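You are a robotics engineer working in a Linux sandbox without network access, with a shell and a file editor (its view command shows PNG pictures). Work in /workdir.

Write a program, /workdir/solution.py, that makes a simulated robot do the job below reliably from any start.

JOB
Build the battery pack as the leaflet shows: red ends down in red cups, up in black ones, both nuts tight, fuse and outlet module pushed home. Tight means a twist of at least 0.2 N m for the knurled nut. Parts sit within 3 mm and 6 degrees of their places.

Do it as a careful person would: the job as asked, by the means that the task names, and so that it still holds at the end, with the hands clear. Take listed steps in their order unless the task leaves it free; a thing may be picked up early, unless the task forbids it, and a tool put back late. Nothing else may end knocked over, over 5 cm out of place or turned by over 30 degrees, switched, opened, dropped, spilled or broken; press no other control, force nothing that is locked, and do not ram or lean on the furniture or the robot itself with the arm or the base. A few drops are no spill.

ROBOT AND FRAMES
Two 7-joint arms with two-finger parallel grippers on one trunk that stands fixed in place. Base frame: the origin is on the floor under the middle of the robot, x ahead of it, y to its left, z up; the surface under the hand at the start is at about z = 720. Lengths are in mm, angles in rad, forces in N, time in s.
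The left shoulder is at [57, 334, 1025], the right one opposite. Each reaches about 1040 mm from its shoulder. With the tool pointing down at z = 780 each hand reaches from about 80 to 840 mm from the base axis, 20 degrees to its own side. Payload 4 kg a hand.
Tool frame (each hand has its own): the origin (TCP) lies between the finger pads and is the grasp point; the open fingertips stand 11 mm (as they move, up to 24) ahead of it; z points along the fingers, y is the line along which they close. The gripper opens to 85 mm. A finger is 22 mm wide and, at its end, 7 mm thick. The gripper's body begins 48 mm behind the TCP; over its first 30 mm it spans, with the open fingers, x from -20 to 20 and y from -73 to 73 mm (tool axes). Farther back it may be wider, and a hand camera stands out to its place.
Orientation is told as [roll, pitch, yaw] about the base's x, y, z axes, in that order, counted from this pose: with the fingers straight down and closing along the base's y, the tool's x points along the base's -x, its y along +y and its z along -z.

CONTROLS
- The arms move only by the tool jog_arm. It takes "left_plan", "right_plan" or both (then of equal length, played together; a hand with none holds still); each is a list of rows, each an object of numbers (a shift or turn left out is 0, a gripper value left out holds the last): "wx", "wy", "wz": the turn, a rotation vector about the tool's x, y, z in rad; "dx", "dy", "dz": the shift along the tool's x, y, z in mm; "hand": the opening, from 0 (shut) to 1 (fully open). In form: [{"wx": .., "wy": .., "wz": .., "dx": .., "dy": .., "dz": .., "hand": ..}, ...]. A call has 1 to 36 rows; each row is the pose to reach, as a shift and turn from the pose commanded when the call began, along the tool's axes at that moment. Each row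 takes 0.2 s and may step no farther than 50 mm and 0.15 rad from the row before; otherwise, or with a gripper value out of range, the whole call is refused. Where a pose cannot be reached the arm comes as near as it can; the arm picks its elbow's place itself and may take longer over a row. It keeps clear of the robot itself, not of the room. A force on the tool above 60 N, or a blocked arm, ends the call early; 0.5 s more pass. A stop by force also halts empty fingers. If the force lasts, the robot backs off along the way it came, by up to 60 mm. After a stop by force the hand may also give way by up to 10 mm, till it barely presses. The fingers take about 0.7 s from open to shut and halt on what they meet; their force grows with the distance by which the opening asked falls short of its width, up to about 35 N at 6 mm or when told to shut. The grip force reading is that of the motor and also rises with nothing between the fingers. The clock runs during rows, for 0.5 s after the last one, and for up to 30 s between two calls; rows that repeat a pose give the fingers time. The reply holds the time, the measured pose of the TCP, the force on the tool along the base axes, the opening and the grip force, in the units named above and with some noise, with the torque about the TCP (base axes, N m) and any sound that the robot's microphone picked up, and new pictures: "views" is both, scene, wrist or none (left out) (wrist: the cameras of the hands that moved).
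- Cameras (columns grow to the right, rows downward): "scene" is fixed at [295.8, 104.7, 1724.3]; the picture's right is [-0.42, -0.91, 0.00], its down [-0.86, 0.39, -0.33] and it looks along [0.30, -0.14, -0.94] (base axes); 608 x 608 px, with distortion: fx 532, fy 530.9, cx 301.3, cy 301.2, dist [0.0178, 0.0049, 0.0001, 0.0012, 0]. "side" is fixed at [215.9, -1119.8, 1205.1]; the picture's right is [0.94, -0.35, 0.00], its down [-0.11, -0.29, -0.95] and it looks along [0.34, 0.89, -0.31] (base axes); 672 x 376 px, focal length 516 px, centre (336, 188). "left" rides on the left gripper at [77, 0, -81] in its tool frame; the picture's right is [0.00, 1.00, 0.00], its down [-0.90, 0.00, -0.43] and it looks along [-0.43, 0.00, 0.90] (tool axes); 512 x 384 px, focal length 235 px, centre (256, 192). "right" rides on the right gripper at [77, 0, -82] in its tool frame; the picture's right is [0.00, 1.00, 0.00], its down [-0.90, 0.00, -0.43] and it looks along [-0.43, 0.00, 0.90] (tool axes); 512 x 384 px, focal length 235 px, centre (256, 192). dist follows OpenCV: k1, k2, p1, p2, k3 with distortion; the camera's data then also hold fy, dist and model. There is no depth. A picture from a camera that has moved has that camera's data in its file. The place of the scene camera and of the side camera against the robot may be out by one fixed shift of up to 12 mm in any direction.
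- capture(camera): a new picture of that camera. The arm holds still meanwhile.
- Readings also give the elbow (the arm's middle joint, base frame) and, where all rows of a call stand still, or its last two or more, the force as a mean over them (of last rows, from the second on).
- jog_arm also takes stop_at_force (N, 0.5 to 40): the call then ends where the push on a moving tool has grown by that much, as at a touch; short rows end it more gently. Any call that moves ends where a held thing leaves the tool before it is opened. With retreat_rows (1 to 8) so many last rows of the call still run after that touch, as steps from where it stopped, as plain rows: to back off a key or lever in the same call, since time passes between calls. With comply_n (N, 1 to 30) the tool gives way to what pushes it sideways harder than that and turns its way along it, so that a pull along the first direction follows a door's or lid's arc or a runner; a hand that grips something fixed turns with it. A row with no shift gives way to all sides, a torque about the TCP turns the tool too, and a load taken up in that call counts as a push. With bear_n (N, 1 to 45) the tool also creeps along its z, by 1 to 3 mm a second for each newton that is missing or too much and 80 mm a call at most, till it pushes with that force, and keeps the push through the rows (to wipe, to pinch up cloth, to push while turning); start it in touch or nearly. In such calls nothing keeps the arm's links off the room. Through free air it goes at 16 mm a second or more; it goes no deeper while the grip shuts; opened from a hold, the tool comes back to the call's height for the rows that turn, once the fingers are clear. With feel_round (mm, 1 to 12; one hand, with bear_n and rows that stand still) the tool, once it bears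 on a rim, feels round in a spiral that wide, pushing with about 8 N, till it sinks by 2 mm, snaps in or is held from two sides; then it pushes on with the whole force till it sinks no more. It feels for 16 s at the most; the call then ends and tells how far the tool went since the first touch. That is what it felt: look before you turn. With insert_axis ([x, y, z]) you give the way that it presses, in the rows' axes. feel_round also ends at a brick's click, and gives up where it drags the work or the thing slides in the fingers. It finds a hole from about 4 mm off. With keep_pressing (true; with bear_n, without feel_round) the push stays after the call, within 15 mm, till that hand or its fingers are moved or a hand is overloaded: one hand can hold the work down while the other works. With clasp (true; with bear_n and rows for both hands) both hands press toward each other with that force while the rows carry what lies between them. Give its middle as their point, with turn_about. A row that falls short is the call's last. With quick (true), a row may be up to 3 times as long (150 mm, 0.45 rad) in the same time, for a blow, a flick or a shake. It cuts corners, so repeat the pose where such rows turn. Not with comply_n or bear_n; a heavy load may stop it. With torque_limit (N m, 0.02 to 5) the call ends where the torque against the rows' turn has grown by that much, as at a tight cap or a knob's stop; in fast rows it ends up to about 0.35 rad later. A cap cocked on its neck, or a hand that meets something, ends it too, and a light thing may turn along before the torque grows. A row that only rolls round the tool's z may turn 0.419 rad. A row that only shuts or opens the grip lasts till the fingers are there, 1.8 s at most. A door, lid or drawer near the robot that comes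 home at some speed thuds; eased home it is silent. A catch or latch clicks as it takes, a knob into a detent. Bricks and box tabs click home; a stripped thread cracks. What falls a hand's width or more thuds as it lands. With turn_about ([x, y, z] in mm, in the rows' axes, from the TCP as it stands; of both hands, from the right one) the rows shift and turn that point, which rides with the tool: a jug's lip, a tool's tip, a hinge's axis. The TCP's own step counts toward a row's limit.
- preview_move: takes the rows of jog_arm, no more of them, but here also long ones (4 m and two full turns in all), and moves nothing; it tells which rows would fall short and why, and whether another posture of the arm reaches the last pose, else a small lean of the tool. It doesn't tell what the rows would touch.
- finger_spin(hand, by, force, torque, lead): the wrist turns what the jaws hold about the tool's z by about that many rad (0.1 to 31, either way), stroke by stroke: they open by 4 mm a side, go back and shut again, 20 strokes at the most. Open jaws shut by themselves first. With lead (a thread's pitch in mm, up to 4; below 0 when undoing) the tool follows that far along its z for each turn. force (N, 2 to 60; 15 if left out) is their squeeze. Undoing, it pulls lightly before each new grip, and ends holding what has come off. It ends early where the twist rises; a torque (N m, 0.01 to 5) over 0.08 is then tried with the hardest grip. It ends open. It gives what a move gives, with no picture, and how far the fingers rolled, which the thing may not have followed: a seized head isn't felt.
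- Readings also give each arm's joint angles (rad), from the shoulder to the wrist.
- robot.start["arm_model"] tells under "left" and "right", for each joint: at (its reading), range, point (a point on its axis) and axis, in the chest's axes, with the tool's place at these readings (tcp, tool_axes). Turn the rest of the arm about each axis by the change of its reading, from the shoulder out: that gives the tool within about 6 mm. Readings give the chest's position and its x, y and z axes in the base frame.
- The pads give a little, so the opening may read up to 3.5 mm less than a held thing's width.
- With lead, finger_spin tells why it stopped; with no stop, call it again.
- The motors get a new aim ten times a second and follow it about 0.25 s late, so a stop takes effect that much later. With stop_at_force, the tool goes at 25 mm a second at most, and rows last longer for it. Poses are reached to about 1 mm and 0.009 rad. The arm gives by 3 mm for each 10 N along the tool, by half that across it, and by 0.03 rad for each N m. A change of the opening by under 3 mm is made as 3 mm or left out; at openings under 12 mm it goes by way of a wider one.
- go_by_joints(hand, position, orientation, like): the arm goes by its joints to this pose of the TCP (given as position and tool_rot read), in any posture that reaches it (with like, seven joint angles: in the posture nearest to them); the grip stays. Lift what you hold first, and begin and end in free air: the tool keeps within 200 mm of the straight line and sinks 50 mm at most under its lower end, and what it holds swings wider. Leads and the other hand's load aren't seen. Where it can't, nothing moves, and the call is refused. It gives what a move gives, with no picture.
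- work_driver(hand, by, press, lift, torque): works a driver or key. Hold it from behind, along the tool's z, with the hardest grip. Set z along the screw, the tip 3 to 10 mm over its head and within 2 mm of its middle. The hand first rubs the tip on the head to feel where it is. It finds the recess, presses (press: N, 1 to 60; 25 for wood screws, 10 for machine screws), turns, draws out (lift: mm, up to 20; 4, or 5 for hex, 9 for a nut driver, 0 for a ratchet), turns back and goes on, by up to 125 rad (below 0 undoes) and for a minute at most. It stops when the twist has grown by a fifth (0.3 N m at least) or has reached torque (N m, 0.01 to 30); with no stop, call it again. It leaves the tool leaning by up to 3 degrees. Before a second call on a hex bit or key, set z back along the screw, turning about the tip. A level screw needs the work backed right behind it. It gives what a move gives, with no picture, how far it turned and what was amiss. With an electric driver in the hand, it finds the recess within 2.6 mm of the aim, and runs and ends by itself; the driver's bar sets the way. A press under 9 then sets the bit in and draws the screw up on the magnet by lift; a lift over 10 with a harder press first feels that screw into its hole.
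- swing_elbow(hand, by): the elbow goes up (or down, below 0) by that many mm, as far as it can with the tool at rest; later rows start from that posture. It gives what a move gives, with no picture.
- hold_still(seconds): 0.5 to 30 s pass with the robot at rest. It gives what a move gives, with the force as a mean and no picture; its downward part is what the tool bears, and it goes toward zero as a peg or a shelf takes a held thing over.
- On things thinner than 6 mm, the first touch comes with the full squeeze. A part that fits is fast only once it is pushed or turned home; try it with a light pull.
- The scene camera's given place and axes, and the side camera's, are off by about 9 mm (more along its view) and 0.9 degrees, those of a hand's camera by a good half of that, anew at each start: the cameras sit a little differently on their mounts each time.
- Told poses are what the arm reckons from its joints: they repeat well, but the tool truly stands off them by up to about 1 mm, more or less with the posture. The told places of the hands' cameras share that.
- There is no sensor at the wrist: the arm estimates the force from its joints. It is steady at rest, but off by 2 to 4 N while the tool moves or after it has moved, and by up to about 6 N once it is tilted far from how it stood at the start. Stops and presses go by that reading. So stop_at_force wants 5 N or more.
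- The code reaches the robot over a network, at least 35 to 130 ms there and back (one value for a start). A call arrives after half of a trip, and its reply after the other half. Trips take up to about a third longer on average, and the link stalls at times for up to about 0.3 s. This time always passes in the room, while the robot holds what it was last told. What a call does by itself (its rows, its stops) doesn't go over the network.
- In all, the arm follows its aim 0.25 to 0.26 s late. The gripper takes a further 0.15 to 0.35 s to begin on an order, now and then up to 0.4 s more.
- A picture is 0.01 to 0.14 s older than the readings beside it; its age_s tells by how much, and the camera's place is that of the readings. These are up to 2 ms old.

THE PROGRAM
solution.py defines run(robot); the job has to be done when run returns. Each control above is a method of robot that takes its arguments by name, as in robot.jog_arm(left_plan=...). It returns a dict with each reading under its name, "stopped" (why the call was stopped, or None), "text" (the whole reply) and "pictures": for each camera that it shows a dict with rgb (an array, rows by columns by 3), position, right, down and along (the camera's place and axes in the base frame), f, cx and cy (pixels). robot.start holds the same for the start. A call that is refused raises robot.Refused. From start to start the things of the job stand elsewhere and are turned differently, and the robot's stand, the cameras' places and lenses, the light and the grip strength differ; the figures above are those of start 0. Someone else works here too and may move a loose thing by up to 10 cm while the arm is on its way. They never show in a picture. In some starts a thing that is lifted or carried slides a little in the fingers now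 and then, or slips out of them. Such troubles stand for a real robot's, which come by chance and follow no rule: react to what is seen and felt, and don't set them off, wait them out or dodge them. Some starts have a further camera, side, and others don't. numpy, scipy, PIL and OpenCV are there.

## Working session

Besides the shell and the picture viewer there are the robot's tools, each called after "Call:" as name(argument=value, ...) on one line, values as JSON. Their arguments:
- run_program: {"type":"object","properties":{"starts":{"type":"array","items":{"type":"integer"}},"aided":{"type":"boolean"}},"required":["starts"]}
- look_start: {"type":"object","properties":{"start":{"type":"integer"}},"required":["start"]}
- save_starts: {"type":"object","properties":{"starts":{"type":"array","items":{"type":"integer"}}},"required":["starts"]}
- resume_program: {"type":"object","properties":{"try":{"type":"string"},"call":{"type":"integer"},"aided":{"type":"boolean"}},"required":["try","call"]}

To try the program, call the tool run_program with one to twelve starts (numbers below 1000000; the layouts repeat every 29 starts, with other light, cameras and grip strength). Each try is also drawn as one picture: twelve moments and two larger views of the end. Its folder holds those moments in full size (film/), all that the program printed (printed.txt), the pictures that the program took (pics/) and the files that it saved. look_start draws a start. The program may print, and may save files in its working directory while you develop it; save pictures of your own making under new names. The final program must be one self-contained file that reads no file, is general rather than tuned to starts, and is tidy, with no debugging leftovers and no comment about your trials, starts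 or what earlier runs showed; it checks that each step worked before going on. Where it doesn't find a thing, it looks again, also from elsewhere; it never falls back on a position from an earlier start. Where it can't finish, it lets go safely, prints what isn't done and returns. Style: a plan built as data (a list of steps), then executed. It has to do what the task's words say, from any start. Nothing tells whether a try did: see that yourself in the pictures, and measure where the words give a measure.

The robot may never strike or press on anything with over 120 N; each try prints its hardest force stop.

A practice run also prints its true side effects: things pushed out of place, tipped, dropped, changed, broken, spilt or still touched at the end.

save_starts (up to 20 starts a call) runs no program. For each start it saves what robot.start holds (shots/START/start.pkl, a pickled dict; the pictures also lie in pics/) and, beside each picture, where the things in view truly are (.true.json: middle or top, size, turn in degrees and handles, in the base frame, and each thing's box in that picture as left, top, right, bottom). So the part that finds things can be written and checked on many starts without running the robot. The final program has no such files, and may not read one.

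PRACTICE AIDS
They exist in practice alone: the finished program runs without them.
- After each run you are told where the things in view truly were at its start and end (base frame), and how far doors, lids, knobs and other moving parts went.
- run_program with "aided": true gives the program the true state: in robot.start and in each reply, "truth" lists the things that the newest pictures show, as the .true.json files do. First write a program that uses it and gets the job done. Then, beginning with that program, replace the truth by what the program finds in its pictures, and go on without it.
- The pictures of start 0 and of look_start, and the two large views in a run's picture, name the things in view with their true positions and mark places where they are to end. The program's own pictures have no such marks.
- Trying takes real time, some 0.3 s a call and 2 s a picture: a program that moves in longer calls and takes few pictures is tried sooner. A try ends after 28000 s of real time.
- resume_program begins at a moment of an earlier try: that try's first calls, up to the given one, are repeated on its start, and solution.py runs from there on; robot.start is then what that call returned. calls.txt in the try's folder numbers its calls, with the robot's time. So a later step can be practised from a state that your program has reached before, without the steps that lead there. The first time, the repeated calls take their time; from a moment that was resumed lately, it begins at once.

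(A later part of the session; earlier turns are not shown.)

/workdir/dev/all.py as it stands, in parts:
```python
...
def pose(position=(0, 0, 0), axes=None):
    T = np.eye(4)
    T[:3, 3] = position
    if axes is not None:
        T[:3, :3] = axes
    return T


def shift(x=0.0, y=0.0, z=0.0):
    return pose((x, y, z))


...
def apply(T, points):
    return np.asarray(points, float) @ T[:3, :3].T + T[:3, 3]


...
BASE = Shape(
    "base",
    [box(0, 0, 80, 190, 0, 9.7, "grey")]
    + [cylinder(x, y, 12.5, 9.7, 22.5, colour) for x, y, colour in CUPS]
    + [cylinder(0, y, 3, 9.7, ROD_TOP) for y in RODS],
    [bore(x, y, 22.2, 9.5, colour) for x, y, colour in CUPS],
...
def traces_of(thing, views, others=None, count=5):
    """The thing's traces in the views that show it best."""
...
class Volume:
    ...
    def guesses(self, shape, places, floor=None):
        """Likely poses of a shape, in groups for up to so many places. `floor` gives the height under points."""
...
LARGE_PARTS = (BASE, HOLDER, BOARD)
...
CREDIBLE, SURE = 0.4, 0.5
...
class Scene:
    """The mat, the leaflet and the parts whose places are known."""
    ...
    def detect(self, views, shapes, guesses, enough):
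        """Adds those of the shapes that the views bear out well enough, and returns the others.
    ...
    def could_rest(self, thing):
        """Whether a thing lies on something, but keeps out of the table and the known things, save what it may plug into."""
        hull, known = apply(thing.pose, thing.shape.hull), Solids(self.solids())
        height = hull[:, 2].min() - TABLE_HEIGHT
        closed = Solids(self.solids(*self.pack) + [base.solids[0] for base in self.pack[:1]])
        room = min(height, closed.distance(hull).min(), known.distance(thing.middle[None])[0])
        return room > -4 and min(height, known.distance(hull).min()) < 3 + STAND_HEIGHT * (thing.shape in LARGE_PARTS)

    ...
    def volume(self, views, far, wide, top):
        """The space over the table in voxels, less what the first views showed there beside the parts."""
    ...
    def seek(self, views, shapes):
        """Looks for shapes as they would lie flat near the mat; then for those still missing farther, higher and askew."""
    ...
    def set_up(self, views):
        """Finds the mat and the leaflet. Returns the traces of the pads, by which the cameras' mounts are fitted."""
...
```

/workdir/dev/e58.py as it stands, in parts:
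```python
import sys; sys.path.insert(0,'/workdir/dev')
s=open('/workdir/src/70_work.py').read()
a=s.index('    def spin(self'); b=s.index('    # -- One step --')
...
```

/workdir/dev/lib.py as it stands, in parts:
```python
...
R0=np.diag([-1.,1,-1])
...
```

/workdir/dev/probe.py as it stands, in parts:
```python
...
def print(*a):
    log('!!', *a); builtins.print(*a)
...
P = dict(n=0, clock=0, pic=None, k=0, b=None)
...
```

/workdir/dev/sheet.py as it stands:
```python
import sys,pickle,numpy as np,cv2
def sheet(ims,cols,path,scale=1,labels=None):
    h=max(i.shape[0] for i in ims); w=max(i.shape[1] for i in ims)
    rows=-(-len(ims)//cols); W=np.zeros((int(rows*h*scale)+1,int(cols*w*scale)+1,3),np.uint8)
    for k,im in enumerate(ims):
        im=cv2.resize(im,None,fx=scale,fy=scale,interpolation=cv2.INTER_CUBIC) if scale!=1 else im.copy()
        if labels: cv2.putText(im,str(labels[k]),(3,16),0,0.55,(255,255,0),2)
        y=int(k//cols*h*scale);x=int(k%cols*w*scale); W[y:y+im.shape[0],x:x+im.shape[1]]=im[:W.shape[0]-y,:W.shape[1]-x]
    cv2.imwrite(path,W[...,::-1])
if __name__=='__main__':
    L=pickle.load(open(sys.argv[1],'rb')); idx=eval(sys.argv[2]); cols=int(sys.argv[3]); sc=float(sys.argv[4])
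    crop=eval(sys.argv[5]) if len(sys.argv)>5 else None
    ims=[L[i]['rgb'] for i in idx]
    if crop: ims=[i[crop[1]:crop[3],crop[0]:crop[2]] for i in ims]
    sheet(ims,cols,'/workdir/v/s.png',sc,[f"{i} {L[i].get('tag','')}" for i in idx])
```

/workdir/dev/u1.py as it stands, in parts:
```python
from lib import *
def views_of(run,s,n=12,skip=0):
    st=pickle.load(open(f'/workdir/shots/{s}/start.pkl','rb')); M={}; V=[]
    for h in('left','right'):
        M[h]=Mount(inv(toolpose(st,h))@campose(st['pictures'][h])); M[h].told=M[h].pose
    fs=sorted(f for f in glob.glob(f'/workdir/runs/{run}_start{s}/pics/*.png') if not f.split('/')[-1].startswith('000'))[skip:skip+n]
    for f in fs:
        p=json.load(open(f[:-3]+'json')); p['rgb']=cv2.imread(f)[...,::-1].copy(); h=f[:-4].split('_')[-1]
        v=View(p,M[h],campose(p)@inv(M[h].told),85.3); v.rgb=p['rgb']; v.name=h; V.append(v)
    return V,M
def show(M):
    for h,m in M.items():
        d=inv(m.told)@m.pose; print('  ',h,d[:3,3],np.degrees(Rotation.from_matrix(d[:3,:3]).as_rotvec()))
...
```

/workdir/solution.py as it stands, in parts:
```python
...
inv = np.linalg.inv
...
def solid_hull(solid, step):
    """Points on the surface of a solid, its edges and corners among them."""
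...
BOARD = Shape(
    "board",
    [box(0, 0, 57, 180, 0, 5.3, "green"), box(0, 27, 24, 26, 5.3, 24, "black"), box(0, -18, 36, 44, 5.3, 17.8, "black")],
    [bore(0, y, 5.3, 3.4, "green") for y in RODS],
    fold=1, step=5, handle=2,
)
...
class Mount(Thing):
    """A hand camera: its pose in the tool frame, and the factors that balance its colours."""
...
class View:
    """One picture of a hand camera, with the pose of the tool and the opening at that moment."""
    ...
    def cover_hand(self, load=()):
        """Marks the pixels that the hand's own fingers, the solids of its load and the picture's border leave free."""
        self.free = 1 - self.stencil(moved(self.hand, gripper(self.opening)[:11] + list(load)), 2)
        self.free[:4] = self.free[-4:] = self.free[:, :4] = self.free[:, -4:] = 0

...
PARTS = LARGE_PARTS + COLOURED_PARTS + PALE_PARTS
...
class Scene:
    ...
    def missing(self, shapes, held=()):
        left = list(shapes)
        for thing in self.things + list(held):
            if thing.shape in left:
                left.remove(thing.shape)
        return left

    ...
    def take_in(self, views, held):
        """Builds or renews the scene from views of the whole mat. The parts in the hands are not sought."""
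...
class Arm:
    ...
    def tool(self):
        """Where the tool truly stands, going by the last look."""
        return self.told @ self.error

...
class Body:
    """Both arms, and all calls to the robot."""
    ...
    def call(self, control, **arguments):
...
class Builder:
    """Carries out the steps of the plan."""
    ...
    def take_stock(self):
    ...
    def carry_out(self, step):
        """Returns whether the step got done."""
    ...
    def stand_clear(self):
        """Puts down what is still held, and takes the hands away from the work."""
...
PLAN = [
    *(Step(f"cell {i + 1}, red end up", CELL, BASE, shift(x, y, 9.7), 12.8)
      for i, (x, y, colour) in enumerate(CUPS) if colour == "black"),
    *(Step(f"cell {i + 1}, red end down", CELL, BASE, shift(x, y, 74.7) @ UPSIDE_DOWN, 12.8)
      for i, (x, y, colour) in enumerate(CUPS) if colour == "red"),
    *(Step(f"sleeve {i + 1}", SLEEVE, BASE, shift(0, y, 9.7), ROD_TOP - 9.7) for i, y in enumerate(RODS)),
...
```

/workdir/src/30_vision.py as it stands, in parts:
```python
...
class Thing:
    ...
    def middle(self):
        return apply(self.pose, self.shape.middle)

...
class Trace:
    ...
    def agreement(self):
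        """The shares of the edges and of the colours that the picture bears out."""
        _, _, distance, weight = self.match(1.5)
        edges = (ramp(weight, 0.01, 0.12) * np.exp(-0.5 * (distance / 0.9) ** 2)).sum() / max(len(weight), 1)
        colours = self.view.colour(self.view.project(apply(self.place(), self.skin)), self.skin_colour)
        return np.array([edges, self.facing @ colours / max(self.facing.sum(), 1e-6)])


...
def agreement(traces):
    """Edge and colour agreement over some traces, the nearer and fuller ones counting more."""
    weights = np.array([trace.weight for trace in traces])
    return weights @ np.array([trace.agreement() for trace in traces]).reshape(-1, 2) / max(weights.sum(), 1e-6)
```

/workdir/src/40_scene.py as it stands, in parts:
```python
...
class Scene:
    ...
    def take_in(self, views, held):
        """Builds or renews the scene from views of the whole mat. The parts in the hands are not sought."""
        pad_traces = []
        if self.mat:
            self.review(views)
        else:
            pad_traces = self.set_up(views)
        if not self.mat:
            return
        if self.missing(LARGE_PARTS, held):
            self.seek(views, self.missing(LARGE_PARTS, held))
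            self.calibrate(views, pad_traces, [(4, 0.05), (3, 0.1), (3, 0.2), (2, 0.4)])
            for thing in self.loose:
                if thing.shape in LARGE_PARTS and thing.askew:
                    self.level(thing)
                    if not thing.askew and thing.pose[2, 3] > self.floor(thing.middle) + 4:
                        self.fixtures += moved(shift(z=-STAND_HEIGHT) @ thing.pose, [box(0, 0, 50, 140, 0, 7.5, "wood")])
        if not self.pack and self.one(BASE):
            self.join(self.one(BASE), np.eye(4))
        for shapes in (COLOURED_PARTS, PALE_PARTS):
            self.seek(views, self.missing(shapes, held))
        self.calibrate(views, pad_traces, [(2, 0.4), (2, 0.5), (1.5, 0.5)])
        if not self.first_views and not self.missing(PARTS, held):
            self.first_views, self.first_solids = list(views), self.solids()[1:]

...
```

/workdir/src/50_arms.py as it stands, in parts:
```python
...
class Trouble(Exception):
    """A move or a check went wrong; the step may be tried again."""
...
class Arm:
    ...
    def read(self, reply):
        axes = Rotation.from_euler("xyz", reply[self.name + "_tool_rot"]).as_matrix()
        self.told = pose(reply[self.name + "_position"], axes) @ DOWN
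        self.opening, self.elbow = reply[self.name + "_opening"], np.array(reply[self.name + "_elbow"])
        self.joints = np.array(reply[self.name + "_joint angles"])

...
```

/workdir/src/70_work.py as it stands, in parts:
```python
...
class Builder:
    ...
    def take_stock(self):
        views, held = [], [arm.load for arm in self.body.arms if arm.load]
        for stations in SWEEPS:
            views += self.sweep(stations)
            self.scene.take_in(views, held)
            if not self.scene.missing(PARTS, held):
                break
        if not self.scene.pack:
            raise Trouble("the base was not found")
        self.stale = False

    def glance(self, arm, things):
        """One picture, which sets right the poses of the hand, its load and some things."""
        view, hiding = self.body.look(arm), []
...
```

```bash
cd /workdir/dev; sed -i 's/,85.3); v.rgb/,OPEN); v.rgb/; s/^def views_of/OPEN=85.0\ndef views_of/' u1.py; cat > u6.py <<'E'
from u1 import *
import lib
V,M=views_of('027',114); S=Scene()
of=lib.fit
def fit2(thing,views,others,flat):
    r=of(thing,views,others,flat)
    if thing.shape is BASE and r>0.36 and thing.pose[2,2]>0: print('   fit',thing.middle.round(1),thing.pose[:3,0].round(2),'score',round(r,3),'ev',round(thing.evidence),'rest',S.could_rest(thing),[np.round(t.agreement(),2) for t in traces_of(thing,views,others,4)],flush=True)
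    return r
lib.fit=fit2
pads=S.set_up(V); show(M); print(S.mat.pose[:3,3],len(S.fixtures))
S.seek(V,list(LARGE_PARTS))
for th in S.things: print(th.shape.name,th.middle,th.askew)
E
timeout 100 python u6.py; sed -n 135,316p ../src/30_vision.py
```

```text
   left [ 2.57 -0.47 -9.74] [ 0.13 -0.12 -0.5 ]
   right [ 5.48 -2.23  7.76] [-0.26  0.48 -0.36]
[ 661.13 -140.29  720.  ] 42
   fit [ 720.4 -140.4  783.6] [ 1. -0. -0.] score 0.563 ev 653 rest True [array([0.64, 0.62]), array([0.74, 0.57]), array([0.7 , 0.73]), array([0.81, 0.77])]
   fit [ 720.5 -140.4  783.6] [ 1. -0. -0.] score 0.565 ev 658 rest True [array([0.64, 0.62]), array([0.74, 0.57]), array([0.7 , 0.73]), array([0.81, 0.78])]
   fit [ 720.5 -140.5  783.6] [ 1. -0. -0.] score 0.564 ev 656 rest True [array([0.64, 0.62]), array([0.74, 0.57]), array([0.7 , 0.73]), array([0.81, 0.77])]
   fit [ 720.5 -140.5  783.6] [ 1. -0. -0.] score 0.565 ev 656 rest True [array([0.64, 0.62]), array([0.74, 0.57]), array([0.7 , 0.73]), array([0.81, 0.77])]
holder [550.82 -10.82 750.22] True
board [ 670.88 -399.04  752.39] True
base [ 720.52 -140.45  783.57] True
    def backdrop(self, solids):
        """For each pixel: how deep the view is free of some known solids, and how well they account for its colour."""
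        depth, explained = np.float32(FAR) * self.free, np.zeros(self.free.shape, np.float32)
        for solid in solids:
            row, column = np.nonzero(self.stencil([solid], 2) & self.free)
            ends = apply(self.frame, FAR * np.c_[(np.c_[column, row] - self.centre) / self.focal, np.ones(len(row))])
            met = FAR * (1 - Solids([solid]).cover(ends, self.frame[:3, 3], 0.3))
            row, column, met = (values[met < depth[row, column]] for values in (row, column, met))
            depth[row, column] = met
            explained[row, column] = self.colours[COLOURS.index(solid.colour) * self.size[1] + row, column] / 255 if solid.colour else 1
        return depth, cv2.dilate(explained, np.ones((3, 3), np.uint8))

    def shows(self, pixels):
        return sample(self.free, pixels, cv2.INTER_NEAREST) > 0

    def colour(self, pixels, colours):
        """How well the pixels agree with the colours; these are indices that broadcast against them."""
        lookup = np.clip(pixels, 0, self.size - 1)
        lookup[..., 1] += colours * self.size[1]
        return sample(self.colours, lookup) / np.float32(255)

    def contrast(self, pixels, normals, method=cv2.INTER_LINEAR):
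        """The strength of the edges that cross the given normals at the pixels."""
        xx, xy, yy = np.moveaxis(sample(self.tensor, pixels, method), -1, 0)
        a, b = normals[:, :1], normals[:, 1:]
        return np.maximum(a * a * xx + 2 * a * b * xy + b * b * yy, 0) / np.sqrt(np.maximum(xx + yy, 1e-6))


class Trace:
    """What one view should show of one thing: its visible edge samples and surface samples."""

    def __init__(self, view, thing, others=None, carried_along=False, most=450):
        self.view, self.thing, self.carried_along = view, thing, carried_along
        shape, place = thing.shape, self.place()
        eye = apply(inv(place), view.frame[:3, 3])

        def visible(points):
            world = apply(place, points)
            seen = view.shows(view.project(world)) if shape.name != "pads" else np.ones(len(points), bool)
            seen[seen] = ~shape.body.hides(points[seen], eye, -0.12)
            if others is not None:
                seen[seen] = ~others.hides(world[seen], view.frame[:3, 3], -0.12)
            return np.flatnonzero(seen)

        rows, colours, edges = shape.outline(eye)
        keep = visible(rows[:, :3])
        keep = keep[np.linspace(0, len(keep) - 1, min(len(keep), most)).astype(int)]
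        self.rows, self.row_colour = rounded(rows[keep], shape.fillet * (edges[keep] < 12), eye), colours[keep]
        facing = (unit(eye - shape.skin[:, :3]) * shape.skin[:, 3:]).sum(1)
        front = np.flatnonzero(facing > 0.2)
        keep = front[visible(shape.skin[front, :3])]
        self.share = facing[keep].sum() / max(facing[front].sum(), 1e-6)
        keep = keep[np.linspace(0, len(keep) - 1, min(len(keep), most // 3)).astype(int)]
        self.skin, self.skin_colour = shape.skin[keep, :3], shape.skin_colour[keep]
        self.facing = facing[keep] / (np.bincount(self.skin_colour)[self.skin_colour] + 15)
        self.scale = view.focal / norm(eye - shape.middle)
        self.weight = self.share * min(self.scale, 1.5) ** 2

    def place(self):
        """The thing's pose in the base frame. One that the hand carries along has its pose in the tool frame."""
        return self.view.hand @ self.thing.pose if self.carried_along else self.thing.pose

    def laid(self):
        """The edge samples in the camera's frame, their pixels, and their normals there, which point inward."""
        rows = carried(inv(self.view.frame) @ self.place(), self.rows)
        pixels = self.view.pixels(rows[:, :3])
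        along, inward = (self.view.pixels(rows[:, :3] + 0.1 * rows[:, i:i + 3]) - pixels for i in (3, 6))
        normals = unit(along[:, ::-1] * [1, -1])
        return rows[:, :3], pixels, normals * np.where((normals * inward).sum(1) < 0, -1, 1)[:, None]

    def support(self, pixels, normals, contrast):
        """How much the picture speaks for the edges at the pixels (samples by trials)."""
        inside = self.view.colour(pixels + 1.4 * normals[:, None], self.row_colour[:, None])
        return contrast / (contrast + 2 * self.view.faint) * (0.25 + 0.75 * inside)

    def rate(self, motions):
        """A score for each of some motions of the thing, given as 4 x 4 matrices in the base frame."""
        normals, scores = self.laid()[2], []
        for into in batches(inv(self.view.frame) @ motions @ self.place(), 250):
            edge, skin = (self.view.pixels(np.einsum("mij,nj->nmi", into[:, :3, :3], points, optimize=True) + into[:, :3, 3])
                          for points in (self.rows[:, :3], self.skin))
            edges = self.support(edge, normals, self.view.contrast(edge, normals)).sum(0) / max(len(self.rows), 1)
            colours = self.facing @ self.view.colour(skin, self.skin_colour[:, None])
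            scores.append(edges + 0.5 * colours / max(self.facing.sum(), 1e-6))
        return np.concatenate(scores)

    def match(self, reach):
        """For each sample: its point, the gradient of its distance from the picture's edge, that distance, a weight."""
        local, pixels, normals = self.laid()
        steps = np.arange(-reach - 1, reach + 1.1, 0.5)
        across = pixels[:, None] + steps[:, None] * normals[:, None]
        contrast = self.view.contrast(across, normals, cv2.INTER_CUBIC)
        inner = contrast[:, 2:-2]
        peaks = (inner >= contrast[:, 1:-3]) & (inner > contrast[:, 3:-1])
        support = peaks * self.support(across[:, 2:-2], normals, inner)
        best = (support * np.exp(-0.7 * (steps[2:-2] / reach) ** 2)).argmax(1)
        each = np.arange(len(best))
        before, top, after = (contrast[each, best + i] for i in (0, 2, 4))
        found = steps[best + 2] + np.clip(0.5 * (before - after) / np.minimum(before - 2 * top + after, -1e-6), -1, 1)
        depth = local[:, 2:]
        gradient = np.c_[normals, -(normals * local[:, :2] / depth).sum(1)] * self.view.focal / depth
        points, directions = np.hsplit(carried(self.view.frame, np.c_[local, gradient]), 2)
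        return points, directions, -found, support[each, best] ** 2

    def agreement(self):
        """The shares of the edges and of the colours that the picture bears out."""
        _, _, distance, weight = self.match(1.5)
        edges = (ramp(weight, 0.01, 0.12) * np.exp(-0.5 * (distance / 0.9) ** 2)).sum() / max(len(weight), 1)
        colours = self.view.colour(self.view.project(apply(self.place(), self.skin)), self.skin_colour)
        return np.array([edges, self.facing @ colours / max(self.facing.sum(), 1e-6)])


class Freedom:
    """Lets a fit move some things as one: `spread` is how far they may be off (mm, degrees) in the axes of `frame`.

    `off` is the motion by which they have been moved already.
    """

    def __init__(self, things, frame, spread, off=np.eye(4)):
        self.things, self.frame = things, frame
        self.spread = np.array(spread, float) * np.repeat([1, np.pi / 180], 3) + 1e-9
        self.state = untwist(off) / self.spread

    def step(self, by):
        self.state = self.state + by
        for thing in self.things:
            thing.pose = self.frame @ twist(by * self.spread) @ inv(self.frame) @ thing.pose

    def lever(self, trace):
        """The frame (in the base frame) in which it moves the trace's samples against the picture, and the sense."""
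        view = trace.view
        if trace.thing in self.things:
            return (view.hand @ self.frame if trace.carried_along else self.frame), 1
        if view.mount in self.things or (view.error in self.things and not trace.carried_along):
            return view.tool @ self.frame, -1
        return None


def adjust(traces, freedoms, reaches):
    """Moves what is free until the traces' edges lie on those of the pictures, seeking ever nearer by."""
    size = 6 * len(freedoms)
    for reach in reaches:
        terms = []
        for trace in traces:
            points, directions, distance, weight = trace.match(reach)
            columns, slopes = [], []
            for i, freedom in enumerate(freedoms):
                lever = freedom.lever(trace)
                if lever is not None:
                    point, direction = np.hsplit(carried(inv(lever[0]), np.c_[points, directions]), 2)
                    slopes.append(lever[1] * np.c_[direction, np.cross(point, direction)] * freedom.spread)
                    columns += range(6 * i, 6 * i + 6)
            if columns:
                terms.append((columns, np.hstack(slopes), distance, weight))
        state, step = np.concatenate([freedom.state for freedom in freedoms]), np.zeros(size)
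        for tolerance in (reach / 2, reach / 3, reach / 4):
            matrix, vector = np.eye(size), state.copy()
            for columns, slope, distance, weight in terms:
                trust = 2 * weight / (1 + ((distance + slope @ step[columns]) / tolerance) ** 2)
                matrix[np.ix_(columns, columns)] += slope.T @ (slope * trust[:, None])
                vector[columns] += slope.T @ (trust * distance)
            step = -np.linalg.solve(matrix, vector)
        for freedom, by in zip(freedoms, step.reshape(-1, 6)):
            freedom.step(by)


def motions(frame, *spans):
    """Motions for every combination of shifts (mm) and turns (degrees) in the axes of a frame."""
    rows = grid(*spans)
    local = np.tile(np.eye(4), (len(rows), 1, 1))
    local[:, :3, :3], local[:, :3, 3] = Rotation.from_rotvec(rows[:, 3:], degrees=True).as_matrix(), rows[:, :3]
    return frame @ local @ inv(frame)


def either_way(far, step):
    return np.arange(-int(far / step), int(far / step) + 1) * float(step)


def agreement(traces):
    """Edge and colour agreement over some traces, the nearer and fuller ones counting more."""
    weights = np.array([trace.weight for trace in traces])
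    return weights @ np.array([trace.agreement() for trace in traces]).reshape(-1, 2) / max(weights.sum(), 1e-6)
```

```bash
cd /workdir/dev; cmp ../solution.py bak/solution_027.py && echo restored; cat > u7.py <<'E'
from u1 import *
import multiprocessing as mp
def job(k):
    skip=0 if k<10 else 12*(k-9)
    V,M=views_of('027',114,12,skip); rng=np.random.default_rng(k)
    for v in V:
        r=Rotation.from_matrix(v.tool[:3,:3]@R0).as_euler('xyz')+rng.normal(size=3)*0.0002*(k>0)
        v.tool=pose(v.tool[:3,3].round(1),Rotation.from_euler('xyz',r.round(3)).as_matrix()@R0); v.cover_hand()
    S=Scene(); pads=S.set_up(V)
    out=[k,skip,S.mat and S.mat.pose[:3,3].round(1),[(inv(m.told)@m.pose)[:3,3].round(1) for m in M.values()]]
    if S.mat:
        lf=S.fixtures[len(S.mat.solids):]
        if lf: h=np.vstack([solid_hull(s,8) for s in lf]); out+=['leaf',h.min(0).round(),h.max(0).round()]
        S.seek(V,list(LARGE_PARTS)); out+=[(th.shape.name,th.middle.round()) for th in S.things]
    return str(out).replace('array','')
with mp.Pool(2) as P:
    for o in P.imap(job,[0,1,2,3,4,5,10,11,12,13]): print(o,flush=True)
E
OMP_NUM_THREADS=1 OPENBLAS_NUM_THREADS=1 timeout 200 python u7.py
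```

```text
restored
[0, 0, ([ 661.1, -140.3,  720. ]), [([ 2.6, -0.5, -9.7]), ([ 5.5, -2.2,  7.8])], 'leaf', ([ 929., -445.,  713.]), ([1093.,  -12., 1000.]), ('holder', ([551., -11., 750.])), ('board', ([ 671., -399.,  752.])), ('base', ([ 720., -140.,  784.]))]
[1, 0, ([ 661.1, -140.3,  720. ]), [([ 2.6, -0.5, -9.8]), ([ 5.5, -2.2,  7.7])], 'leaf', ([ 930., -446.,  712.]), ([1099.,  -12.,  998.]), ('holder', ([551., -11., 750.])), ('board', ([ 671., -399.,  753.])), ('base', ([ 720., -140.,  783.]))]
[2, 0, ([ 661.1, -140.3,  720. ]), [([ 2.6, -0.5, -9.7]), ([ 5.5, -2.2,  7.7])], 'leaf', ([ 929., -446.,  713.]), ([1094.,  -12., 1000.]), ('holder', ([551., -11., 750.])), ('board', ([ 671., -399.,  753.])), ('base', ([ 720., -140.,  784.]))]
[3, 0, ([ 661.1, -140.4,  720. ]), [([ 2.6, -0.4, -9.8]), ([ 5.4, -2.2,  7.7])], 'leaf', ([ 929., -445.,  713.]), ([1093.,  -12., 1001.]), ('holder', ([551., -11., 750.])), ('board', ([ 671., -399.,  752.])), ('base', ([ 721., -141.,  784.]))]
[4, 0, ([ 661.1, -140.3,  720. ]), [([ 2.6, -0.4, -9.8]), ([ 5.5, -2.2,  7.8])], 'leaf', ([ 929., -446.,  713.]), ([1093.,  -12., 1001.]), ('holder', ([551., -11., 750.])), ('board', ([ 671., -399.,  752.])), ('base', ([ 720., -140.,  784.]))]
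[5, 0, ([ 661.1, -140.3,  720. ]), [([ 2.5, -0.4, -9.8]), ([ 5.5, -2.2,  7.8])], 'leaf', ([ 929., -446.,  713.]), ([1094.,  -12., 1000.]), ('holder', ([551., -11., 750.])), ('board', ([ 671., -399.,  753.])), ('base', ([ 720., -140.,  784.]))]
[10, 12, ([ 661. , -140.7,  720. ]), [([ 2.6, -0.3, -9.7]), ([ 5. , -2. ,  7.2])], 'leaf', ([ 928., -450.,  710.]), ([1123.,  -13.,  986.]), ('board', ([ 671., -400.,  751.])), ('holder', ([550., -10., 751.])), ('base', ([ 721., -140.,  782.]))]
[11, 24, ([ 661.1, -140.2,  720. ]), [([  2.7,  -0.4, -10. ]), ([ 5.5, -2.1,  7.5])], 'leaf', ([ 929., -447.,  712.]), ([1102.,  -12.,  996.]), ('holder', ([551., -11., 750.])), ('board', ([ 671., -399.,  752.])), ('base', ([ 720., -140.,  784.]))]
[12, 36, ([ 661. , -140.8,  720. ]), [([ 2.6, -0.4, -9.8]), ([ 5. , -2.1,  7.2])], 'leaf', ([ 928., -449.,  711.]), ([1119.,  -13.,  988.]), ('holder', ([550., -10., 751.])), ('board', ([ 671., -400.,  751.])), ('base', ([ 721., -141.,  782.]))]
[13, 48, ([ 661.1, -140.4,  720. ]), [([ 2.7, -0.3, -9.9]), ([ 5.3, -2. ,  7.2])], 'leaf', ([ 928., -449.,  711.]), ([1122.,  -12.,  988.]), ('holder', ([551., -11., 751.])), ('board', ([ 671., -400.,  751.])), ('base', ([ 721., -141.,  782.]))]
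```

```bash
cd /workdir; python - <<'E'
import glob,cv2,numpy as np,json
S=[102,103,104,105,106,107,109,110,111,112,113]
tiles=[]
for s in S:
    fs=sorted(glob.glob(f'runs/027_start{s}/pics/*.png'),key=lambda f:int(f.split('/')[-1].split('_')[0]))
    im=cv2.imread(fs[-1]); cv2.putText(im,str(s),(5,25),0,0.9,(0,255,255),2); tiles.append(im)
tiles.append(0*tiles[0])
cv2.imwrite('/tmp/ends.png',np.vstack([np.hstack(tiles[i:i+4]) for i in (0,4,8)]))
E
```

```text
(no output)
```

View /tmp/ends.png

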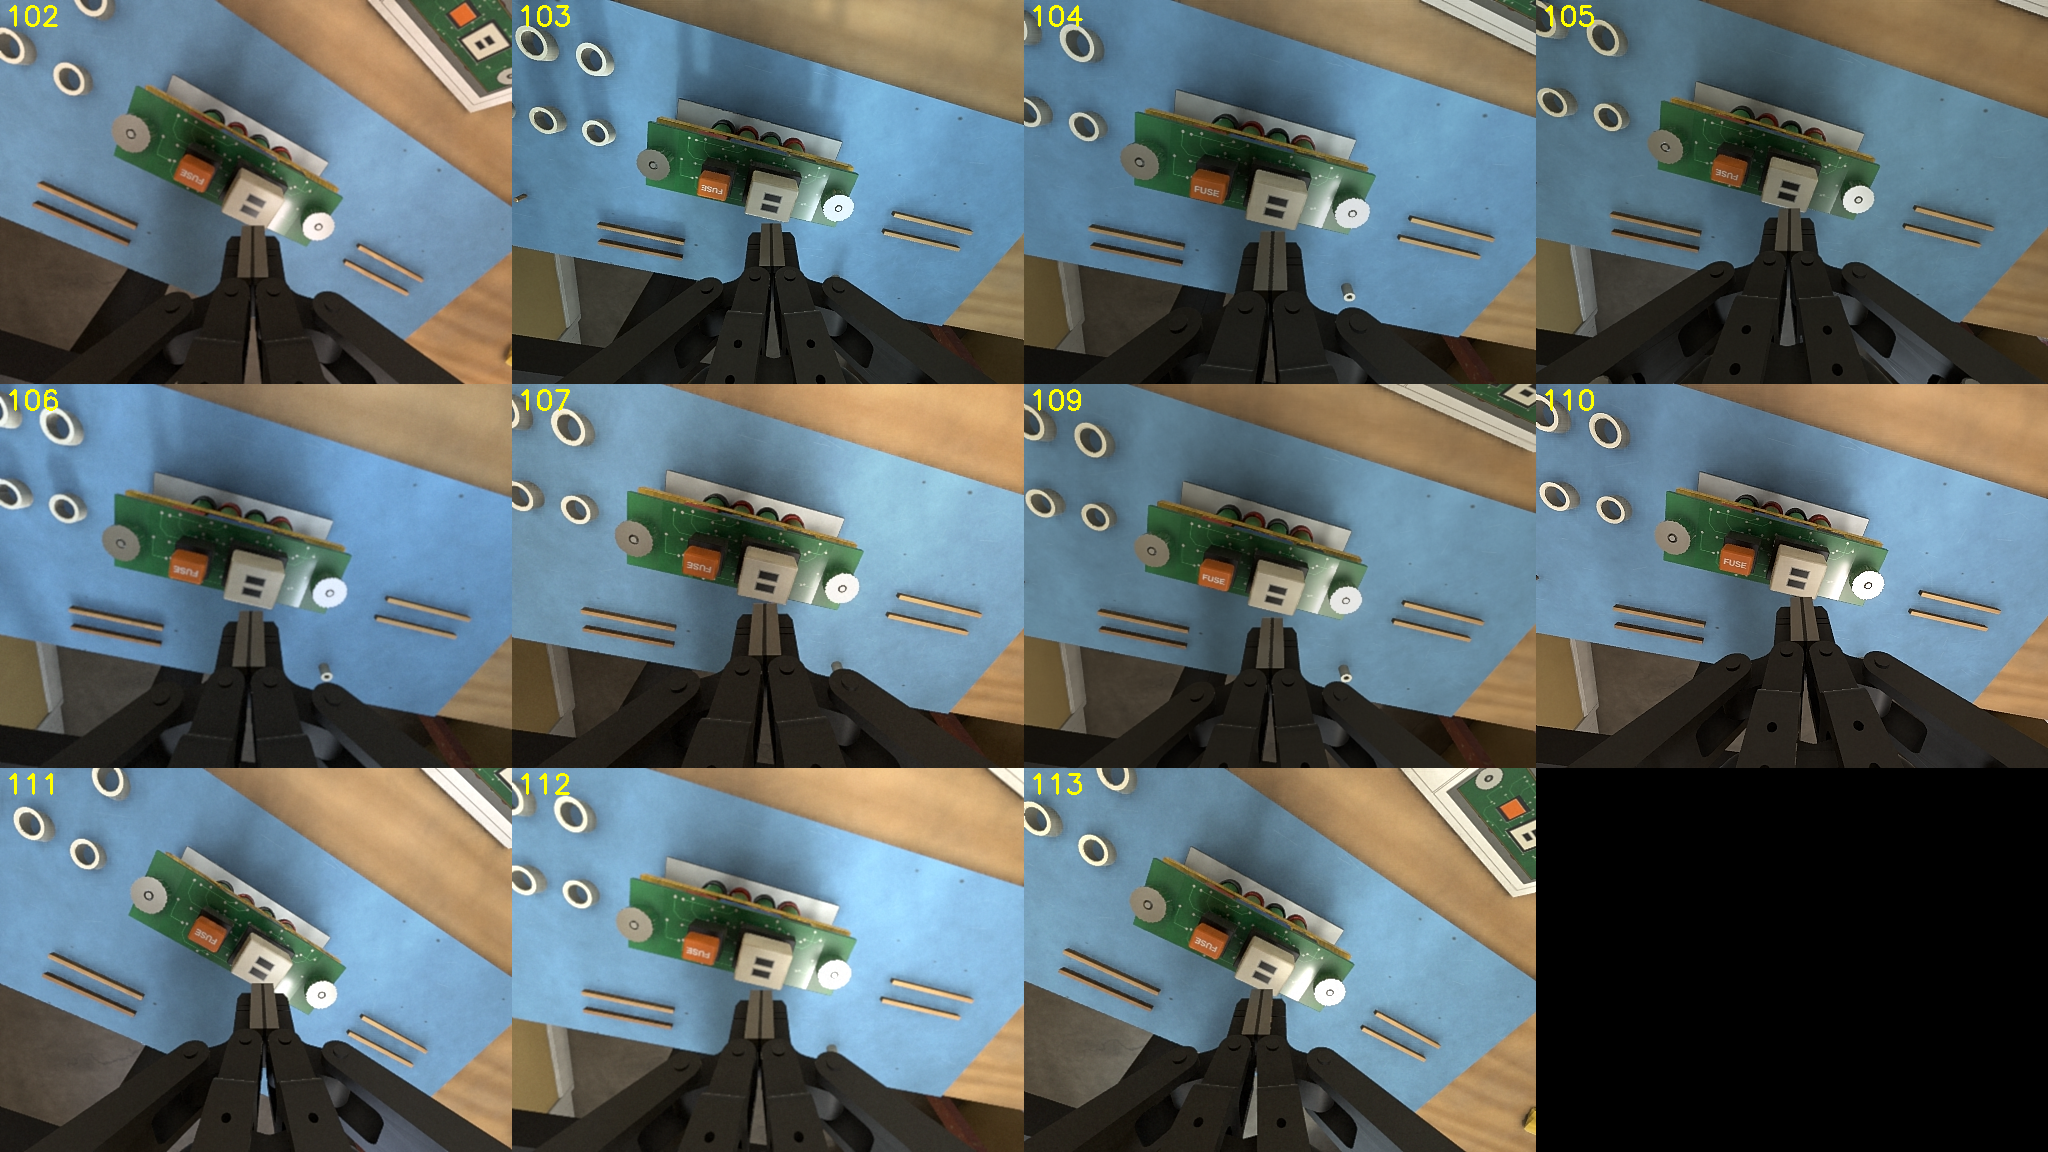

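```bash
cd /workdir/dev; cat > u8.py <<'E'
from u1 import *
V,M=views_of('027',114,24); S=Scene(); t=time.time()
S.take_in(V[:12],[])
print(time.time()-t,[s.name for s in S.missing(PARTS)],[t.shape.name for t in S.pack])
for th in S.things: print(th.shape.name,th.middle.round(),th.askew)
E
timeout 120 python u8.py; cat > diag.py <<'E'


def run(robot):
    import pickle
    builder = Builder(robot)
    log = []
    def logged(arm):
        picture = builder.body.call("capture", camera=arm.name)["pictures"][arm.name]
        log.append((picture, arm.name, arm.told, arm.opening, arm.told_mount))
        return View(picture, arm.mount, arm.told, arm.opening)
    builder.body.look = logged
    try:
        builder.take_stock()
    except Trouble as trouble:
        print("TROUBLE", trouble)
    pickle.dump(log, open("sweep.pkl", "wb"))
    scene = builder.scene
    print(len(log), scene.mat.pose[:3, 3].round(1), [(inv(a.told_mount) @ a.mount.pose)[:3, 3].round(1) for a in builder.body.arms])
    print([s.name for s in scene.missing(PARTS)], [(t.shape.name, t.middle.round().tolist()) for t in scene.things])
E
cat bak/solution_027.py diag.py > ../solution.py
```

```text
38.10998797416687 [] ['base']
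holder [551. -10. 752.] False
board [ 671. -400.  752.] False
base [ 721. -140.  784.] False
blue link [ 771. -370.  737.] False
black link [ 595. -363.  737.] False
red link [ 780. -292.  737.] False
cell [621. 209. 764.] False
cell [743. 169. 764.] False
cell [693. 183. 764.] False
cell [757. 115. 764.] False
cell [549. 187. 764.] False
cell [ 605. -206.  764.] False
cell [ 798. -112.  764.] False
fuse [ 858. -394.  728.] False
cell [601. 255. 764.] False
sleeve [621. 111. 760.] False
sleeve [671. 217. 760.] False
outlet [ 562. -481.  747.] False
nut [ 538. -406.  740.] False
nut [ 551. -170.  740.] False
```

Call:
run_program(starts=[114], aided=true)

```text
start 114: the program ran to its end; ended at 26 s after 27 calls; force stops 0; side effects: none; picture: runs/030_start114/film.png
truly, at the start (base frame, mm): lithium cell middle [548.0, 187.0, 764.0], turned 134.0 degrees; lithium cell middle [620.0, 209.0, 764.0], turned 71.0 degrees; lithium cell middle [756.0, 115.0, 764.0], turned -35.0 degrees; lithium cell middle [797.0, -112.0, 764.0], turned 49.0 degrees; lithium cell middle [742.0, 169.0, 764.0], turned 108.0 degrees; lithium cell middle [693.0, 183.0, 764.0], turned -177.0 degrees; lithium cell middle [600.0, 255.0, 764.0], turned 18.0 degrees; lithium cell middle [604.0, -206.0, 764.0], turned 18.0 degrees; spacer sleeve middle [620.0, 112.0, 760.0], turned 100.0 degrees; spacer sleeve middle [670.0, 217.0, 760.0], turned -61.0 degrees; cell holder middle [550.0, -10.0, 750.0], turned -90.0 degrees; red link middle [779.0, -292.0, 737.0], turned 57.0 degrees; blue link middle [770.0, -370.0, 737.0], turned -90.0 degrees; black link middle [594.0, -363.0, 737.0], turned -8.0 degrees; protection board middle [670.0, -400.0, 752.0],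 turned -90.0 degrees; knurled nut middle [550.0, -170.0, 739.0], turned -90.0 degrees
truly, at the end (base frame, mm): lithium cell middle [548.0, 187.0, 764.0], turned 134.0 degrees; lithium cell middle [620.0, 209.0, 764.0], turned 71.0 degrees; lithium cell middle [756.0, 115.0, 764.0], turned -35.0 degrees; lithium cell middle [797.0, -112.0, 764.0], turned 49.0 degrees; lithium cell middle [742.0, 169.0, 764.0], turned 108.0 degrees; lithium cell middle [693.0, 183.0, 764.0], turned -177.0 degrees; lithium cell middle [600.0, 255.0, 764.0], turned 18.0 degrees; lithium cell middle [604.0, -206.0, 764.0], turned 18.0 degrees; spacer sleeve middle [620.0, 112.0, 760.0], turned 100.0 degrees; spacer sleeve middle [670.0, 217.0, 760.0], turned -61.0 degrees; cell holder middle [550.0, -10.0, 750.0], turned -90.0 degrees; red link middle [779.0, -292.0, 737.0], turned 57.0 degrees; blue link middle [770.0, -370.0, 737.0], turned -90.0 degrees; black link middle [594.0, -363.0, 737.0], turned -8.0 degrees; protection board middle [670.0, -400.0, 752.0], turned -90.0 degrees; knurled nut middle [550.0, -170.0, 739.0], turned -90.0 degrees
12 [ 660.6 -140.2  720. ] [array([  2.4,   0.1, -10.3]), array([ 5.7, -2. ,  7.3])]
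[] [('holder', [550.0, -11.0, 752.0]), ('board', [671.0, -400.0, 752.0]), ('base', [720.0, -140.0, 784.0]), ('blue link', [771.0, -370.0, 737.0]), ('black link', [595.0, -364.0, 737.0]), ('red link', [780.0, -292.0, 737.0]), ('cell', [742.0, 169.0, 764.0]), ('cell', [620.0, 209.0, 764.0]), ('cell', [756.0, 115.0, 764.0]), ('cell', [693.0, 183.0, 764.0]), ('cell', [548.0, 186.0, 764.0]), ('cell', [798.0, -112.0, 764.0]), ('cell', [604.0, -206.0, 764.0]), ('fuse', [858.0, -394.0, 728.0]), ('cell', [600.0, 255.0, 764.0]), ('sleeve', [620.0, 111.0, 760.0]), ('sleeve', [670.0, 217.0, 760.0]), ('outlet', [562.0, -482.0, 747.0]), ('nut', [538.0, -406.0, 740.0]), ('nut', [550.0, -171.0, 740.0])]
```

```bash
cd /workdir; cp dev/bak/solution_027.py solution.py
```

```text
(no output)
```

```bash
cd /workdir/dev; cat > u9.py <<'E'
from u1 import *
import lib, multiprocessing as mp
of=lib.fit
def job(k):
    V,M=views_of('027',114,48); S=Scene(); log=[]
    def fit2(thing,views,others,flat):
        r=of(thing,views,others,flat)
        if thing.shape is BASE and r>0.36 and thing.pose[2,2]>0: log.append((thing.middle.round().tolist(),round(r,2),bool(S.could_rest(thing))))
        return r
    lib.fit=fit2
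    if k==0:
        seek=S.seek
        S.seek=lambda views,shapes: seek(views,[s for s in shapes if s is not BASE])
        S.take_in(V[:12],[]); print('first',[s.name for s in S.missing(PARTS)],[(t.shape.name,t.middle.round().tolist()) for t in S.things],flush=True)
        S.seek=seek
        S.take_in(V[:24],[]); print('second',[s.name for s in S.missing(PARTS)],log[:3],flush=True)
    else:
        S.set_up(V[:12]); p=S.mat.pose
        for dx,dy in ((0,-1.2),(0,-2.4),(1.2,-1.2),(-1.2,-1.2),(2.4,0),(-2.4,0),(0,2.4),(3.5,3.5),(0,3.5),(3.5,0)):
            S.mat.pose=shift(dx,dy)@p; S.things=[]; log.clear()
            vol=S.volume(V[:12],270,480,779); G=vol.guesses(BASE,2,None)
            left=S.detect(V[:12],[BASE],[(BASE,g,False) for g in G],SURE)
            print(dx,dy,'missing' if left else 'ok',[[(apply(q,BASE.middle).round().tolist(),round(q[0,0],1)) for q in g] for g in G][:1],log[:1],flush=True)
with mp.Pool(2) as P: P.map(job,[0,1])
E
OMP_NUM_THREADS=1 OPENBLAS_NUM_THREADS=1 timeout 200 python u9.py
```

```text
0 -1.2 ok [[([721.0, -138.0, 786.0], np.float64(1.0)), ([720.0, -167.0, 786.0], np.float64(-1.0))]] [([721.0, -140.0, 784.0], 0.56, True)]
0 -2.4 ok [[([721.0, -139.0, 786.0], np.float64(1.0)), ([720.0, -168.0, 786.0], np.float64(-1.0))]] [([721.0, -141.0, 784.0], 0.56, True)]
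1.2 -1.2 ok [[([722.0, -138.0, 783.0], np.float64(1.0)), ([721.0, -167.0, 786.0], np.float64(-1.0))]] [([720.0, -140.0, 784.0], 0.57, True)]
first ['base'] [('holder', [551.0, -10.0, 752.0]), ('board', [671.0, -400.0, 752.0]), ('blue link', [771.0, -370.0, 737.0]), ('black link', [595.0, -363.0, 737.0]), ('red link', [780.0, -292.0, 737.0]), ('cell', [621.0, 209.0, 764.0]), ('cell', [743.0, 169.0, 764.0]), ('cell', [693.0, 183.0, 764.0]), ('cell', [757.0, 115.0, 764.0]), ('cell', [549.0, 187.0, 764.0]), ('cell', [605.0, -206.0, 764.0]), ('cell', [798.0, -112.0, 764.0]), ('fuse', [858.0, -394.0, 728.0]), ('cell', [601.0, 255.0, 764.0]), ('sleeve', [621.0, 111.0, 760.0]), ('outlet', [562.0, -481.0, 747.0]), ('sleeve', [689.0, -74.0, 740.0]), ('nut', [739.0, -99.0, 740.0]), ('nut', [702.0, -153.0, 740.0])]
-1.2 -1.2 ok [[([720.0, -138.0, 786.0], np.float64(1.0)), ([719.0, -167.0, 786.0], np.float64(-1.0))]] [([720.0, -140.0, 784.0], 0.56, True)]
2.4 0 ok [[([724.0, -137.0, 779.0], np.float64(1.0)), ([722.0, -166.0, 786.0], np.float64(-1.0))]] [([721.0, -140.0, 784.0], 0.56, True)]
-2.4 0 ok [[([719.0, -137.0, 790.0], np.float64(1.0)), ([718.0, -166.0, 790.0], np.float64(-1.0))]] [([720.0, -140.0, 784.0], 0.56, True)]
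0 2.4 ok [[([721.0, -141.0, 783.0], np.float64(1.0)), ([720.0, -164.0, 786.0], np.float64(-1.0))]] [([720.0, -140.0, 784.0], 0.56, True)]
3.5 3.5 ok [[([718.0, -140.0, 790.0], np.float64(1.0)), ([724.0, -162.0, 779.0], np.float64(-1.0))]] [([721.0, -140.0, 784.0], 0.57, True)]
0 3.5 ok [[([721.0, -140.0, 783.0], np.float64(1.0)), ([720.0, -169.0, 786.0], np.float64(-1.0))]] [([720.0, -140.0, 784.0], 0.56, True)]
3.5 0 ok [[([718.0, -137.0, 790.0], np.float64(1.0)), ([724.0, -166.0, 779.0], np.float64(-1.0))]] [([720.0, -140.0, 784.0], 0.56, True)]
second ['base'] [([721.0, -140.0, 782.0], 0.61, False), ([721.0, -140.0, 782.0], 0.61, False), ([721.0, -140.0, 782.0], 0.61, False)]
```

```bash
cd /workdir; python - <<'E'
def sub(f,a,b):
    s=open(f).read(); assert s.count(a)==1,(f,a); open(f,'w').write(s.replace(a,b))
sub('src/40_scene.py','''        if self.missing(LARGE_PARTS, held):
            self.seek(views, self.missing(LARGE_PARTS, held))
''','''        if self.missing(LARGE_PARTS, held):
            if not self.first_views:
                # Patches of a large part that was overlooked can pass for small parts, which would then stand in its way.
                self.things = [thing for thing in self.things if thing in self.pack or thing.shape in LARGE_PARTS]
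            self.seek(views, self.missing(LARGE_PARTS, held))
''')
sub('src/70_work.py','''        if not self.scene.pack:
            raise Trouble("the base was not found")
''','''        if not self.scene.pack:
            self.scene = Scene()
            for arm in self.body.arms:
                arm.mount = Mount(arm.told_mount)
            raise Trouble("the base was not found")
''')
E
python dev/build.py; cp solution.py dev/bak/solution_final.py; diff dev/bak/solution_027.py solution.py; grep -n "\.mount\b" src/50_arms.py src/60_routes.py src/70_work.py
cd dev; cat > u10.py <<'E'
from u1 import *
import lib, multiprocessing as mp
def job(hide):
    V,M=views_of('027',114,24); S=Scene(); shape={'base':BASE,'board':BOARD}[hide]
    seek=S.seek
    S.seek=lambda views,shapes: seek(views,[s for s in shapes if s is not shape])
    S.take_in(V[:12],[]); print(hide,'first',[s.name for s in S.missing(PARTS)],flush=True)
    S.seek=seek
    S.take_in(V[:24],[]); print(hide,'second',[s.name for s in S.missing(PARTS)],[(t.shape.name,t.middle.round().tolist(),t.askew) for t in S.things],[(inv(m.told)@m.pose)[:3,3].round(1) for m in M.values()],flush=True)
with mp.Pool(2) as P: P.map(job,['base','board'])
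E
OMP_NUM_THREADS=1 OPENBLAS_NUM_THREADS=1 timeout 240 python u10.py
```

```text
1171a1172,1174
>             if not self.first_views:
>                 # Patches of a large part that was overlooked can pass for small parts, which would then stand in its way.
>                 self.things = [thing for thing in self.things if thing in self.pack or thing.shape in LARGE_PARTS]
2008a2012,2014
>             self.scene = Scene()
>             for arm in self.body.arms:
>                 arm.mount = Mount(arm.told_mount)
src/50_arms.py:44:        self.mount = Mount(self.told_mount)
src/50_arms.py:233:        return View(picture, arm.mount, arm.told, arm.opening)
src/70_work.py:68:                arm.mount = Mount(arm.told_mount)
base first ['base']
base second [] [('holder', [551.0, -10.0, 752.0], False), ('board', [671.0, -400.0, 752.0], False), ('base', [721.0, -140.0, 784.0], False), ('black link', [595.0, -363.0, 737.0], False), ('red link', [780.0, -292.0, 737.0], False), ('blue link', [771.0, -370.0, 737.0], False), ('fuse', [858.0, -394.0, 728.0], False), ('cell', [757.0, 115.0, 764.0], False), ('cell', [549.0, 186.0, 764.0], False), ('cell', [605.0, -206.0, 764.0], False), ('cell', [798.0, -112.0, 764.0], False), ('cell', [693.0, 183.0, 764.0], False), ('cell', [601.0, 254.0, 764.0], False), ('cell', [621.0, 208.0, 764.0], False), ('cell', [743.0, 168.0, 764.0], False), ('sleeve', [621.0, 111.0, 760.0], False), ('outlet', [562.0, -481.0, 747.0], False), ('nut', [551.0, -170.0, 740.0], False), ('sleeve', [671.0, 216.0, 760.0], False), ('nut', [538.0, -406.0, 740.0], False)] [array([  2.5,  -0.2, -10.1]), array([ 5.7, -2. ,  7.3])]
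board first ['board']
board second [] [('holder', [551.0, -10.0, 752.0], False), ('base', [721.0, -140.0, 784.0], False), ('board', [671.0, -400.0, 752.0], False), ('black link', [595.0, -363.0, 737.0], False), ('red link', [780.0, -292.0, 737.0], False), ('blue link', [771.0, -370.0, 737.0], False), ('cell', [757.0, 115.0, 764.0], False), ('fuse', [858.0, -394.0, 728.0], False), ('cell', [549.0, 186.0, 764.0], False), ('cell', [605.0, -206.0, 764.0], False), ('cell', [798.0, -112.0, 764.0], False), ('cell', [601.0, 254.0, 764.0], False), ('cell', [621.0, 208.0, 764.0], False), ('cell', [693.0, 183.0, 764.0], False), ('cell', [743.0, 168.0, 764.0], False), ('sleeve', [621.0, 111.0, 760.0], False), ('outlet', [562.0, -481.0, 747.0], False), ('nut', [551.0, -170.0, 740.0], False), ('sleeve', [671.0, 216.0, 760.0], False), ('nut', [538.0, -406.0, 740.0], False)] [array([  2.4,  -0.1, -10.2]), array([ 5.7, -1.9,  7.3])]
```

```bash
cd /workdir; cat > dev/diag.py <<'E'


whole_run = run


def run(robot):
    if "truth" not in robot.start:
        return whole_run(robot)
    import time
    began, hidden, seek, look = time.time(), [3], Scene.seek, Body.look
    def blind(self, views, shapes):
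        if BASE in shapes and hidden[0]:
            hidden[0] -= 1
            print("base hidden in", len(views), "views")
            shapes = [s for s in shapes if s is not BASE]
        return seek(self, views, shapes)
    def timed(self, arm):
        if time.time() - began > 1000:
            raise TimeoutError
        return look(self, arm)
    Scene.seek, Body.look = blind, timed
    builder = Builder(robot)
    try:
        for step in PLAN[:2]:
            print(step.name, builder.carry_out(step), [s.name for s in builder.scene.missing(PARTS)], round(time.time() - began))
        builder.stand_clear()
    except TimeoutError:
        print("out of time")
E
cat dev/bak/solution_final.py dev/diag.py > solution.py; python -m py_compile solution.py
```

```text
(no output)
```

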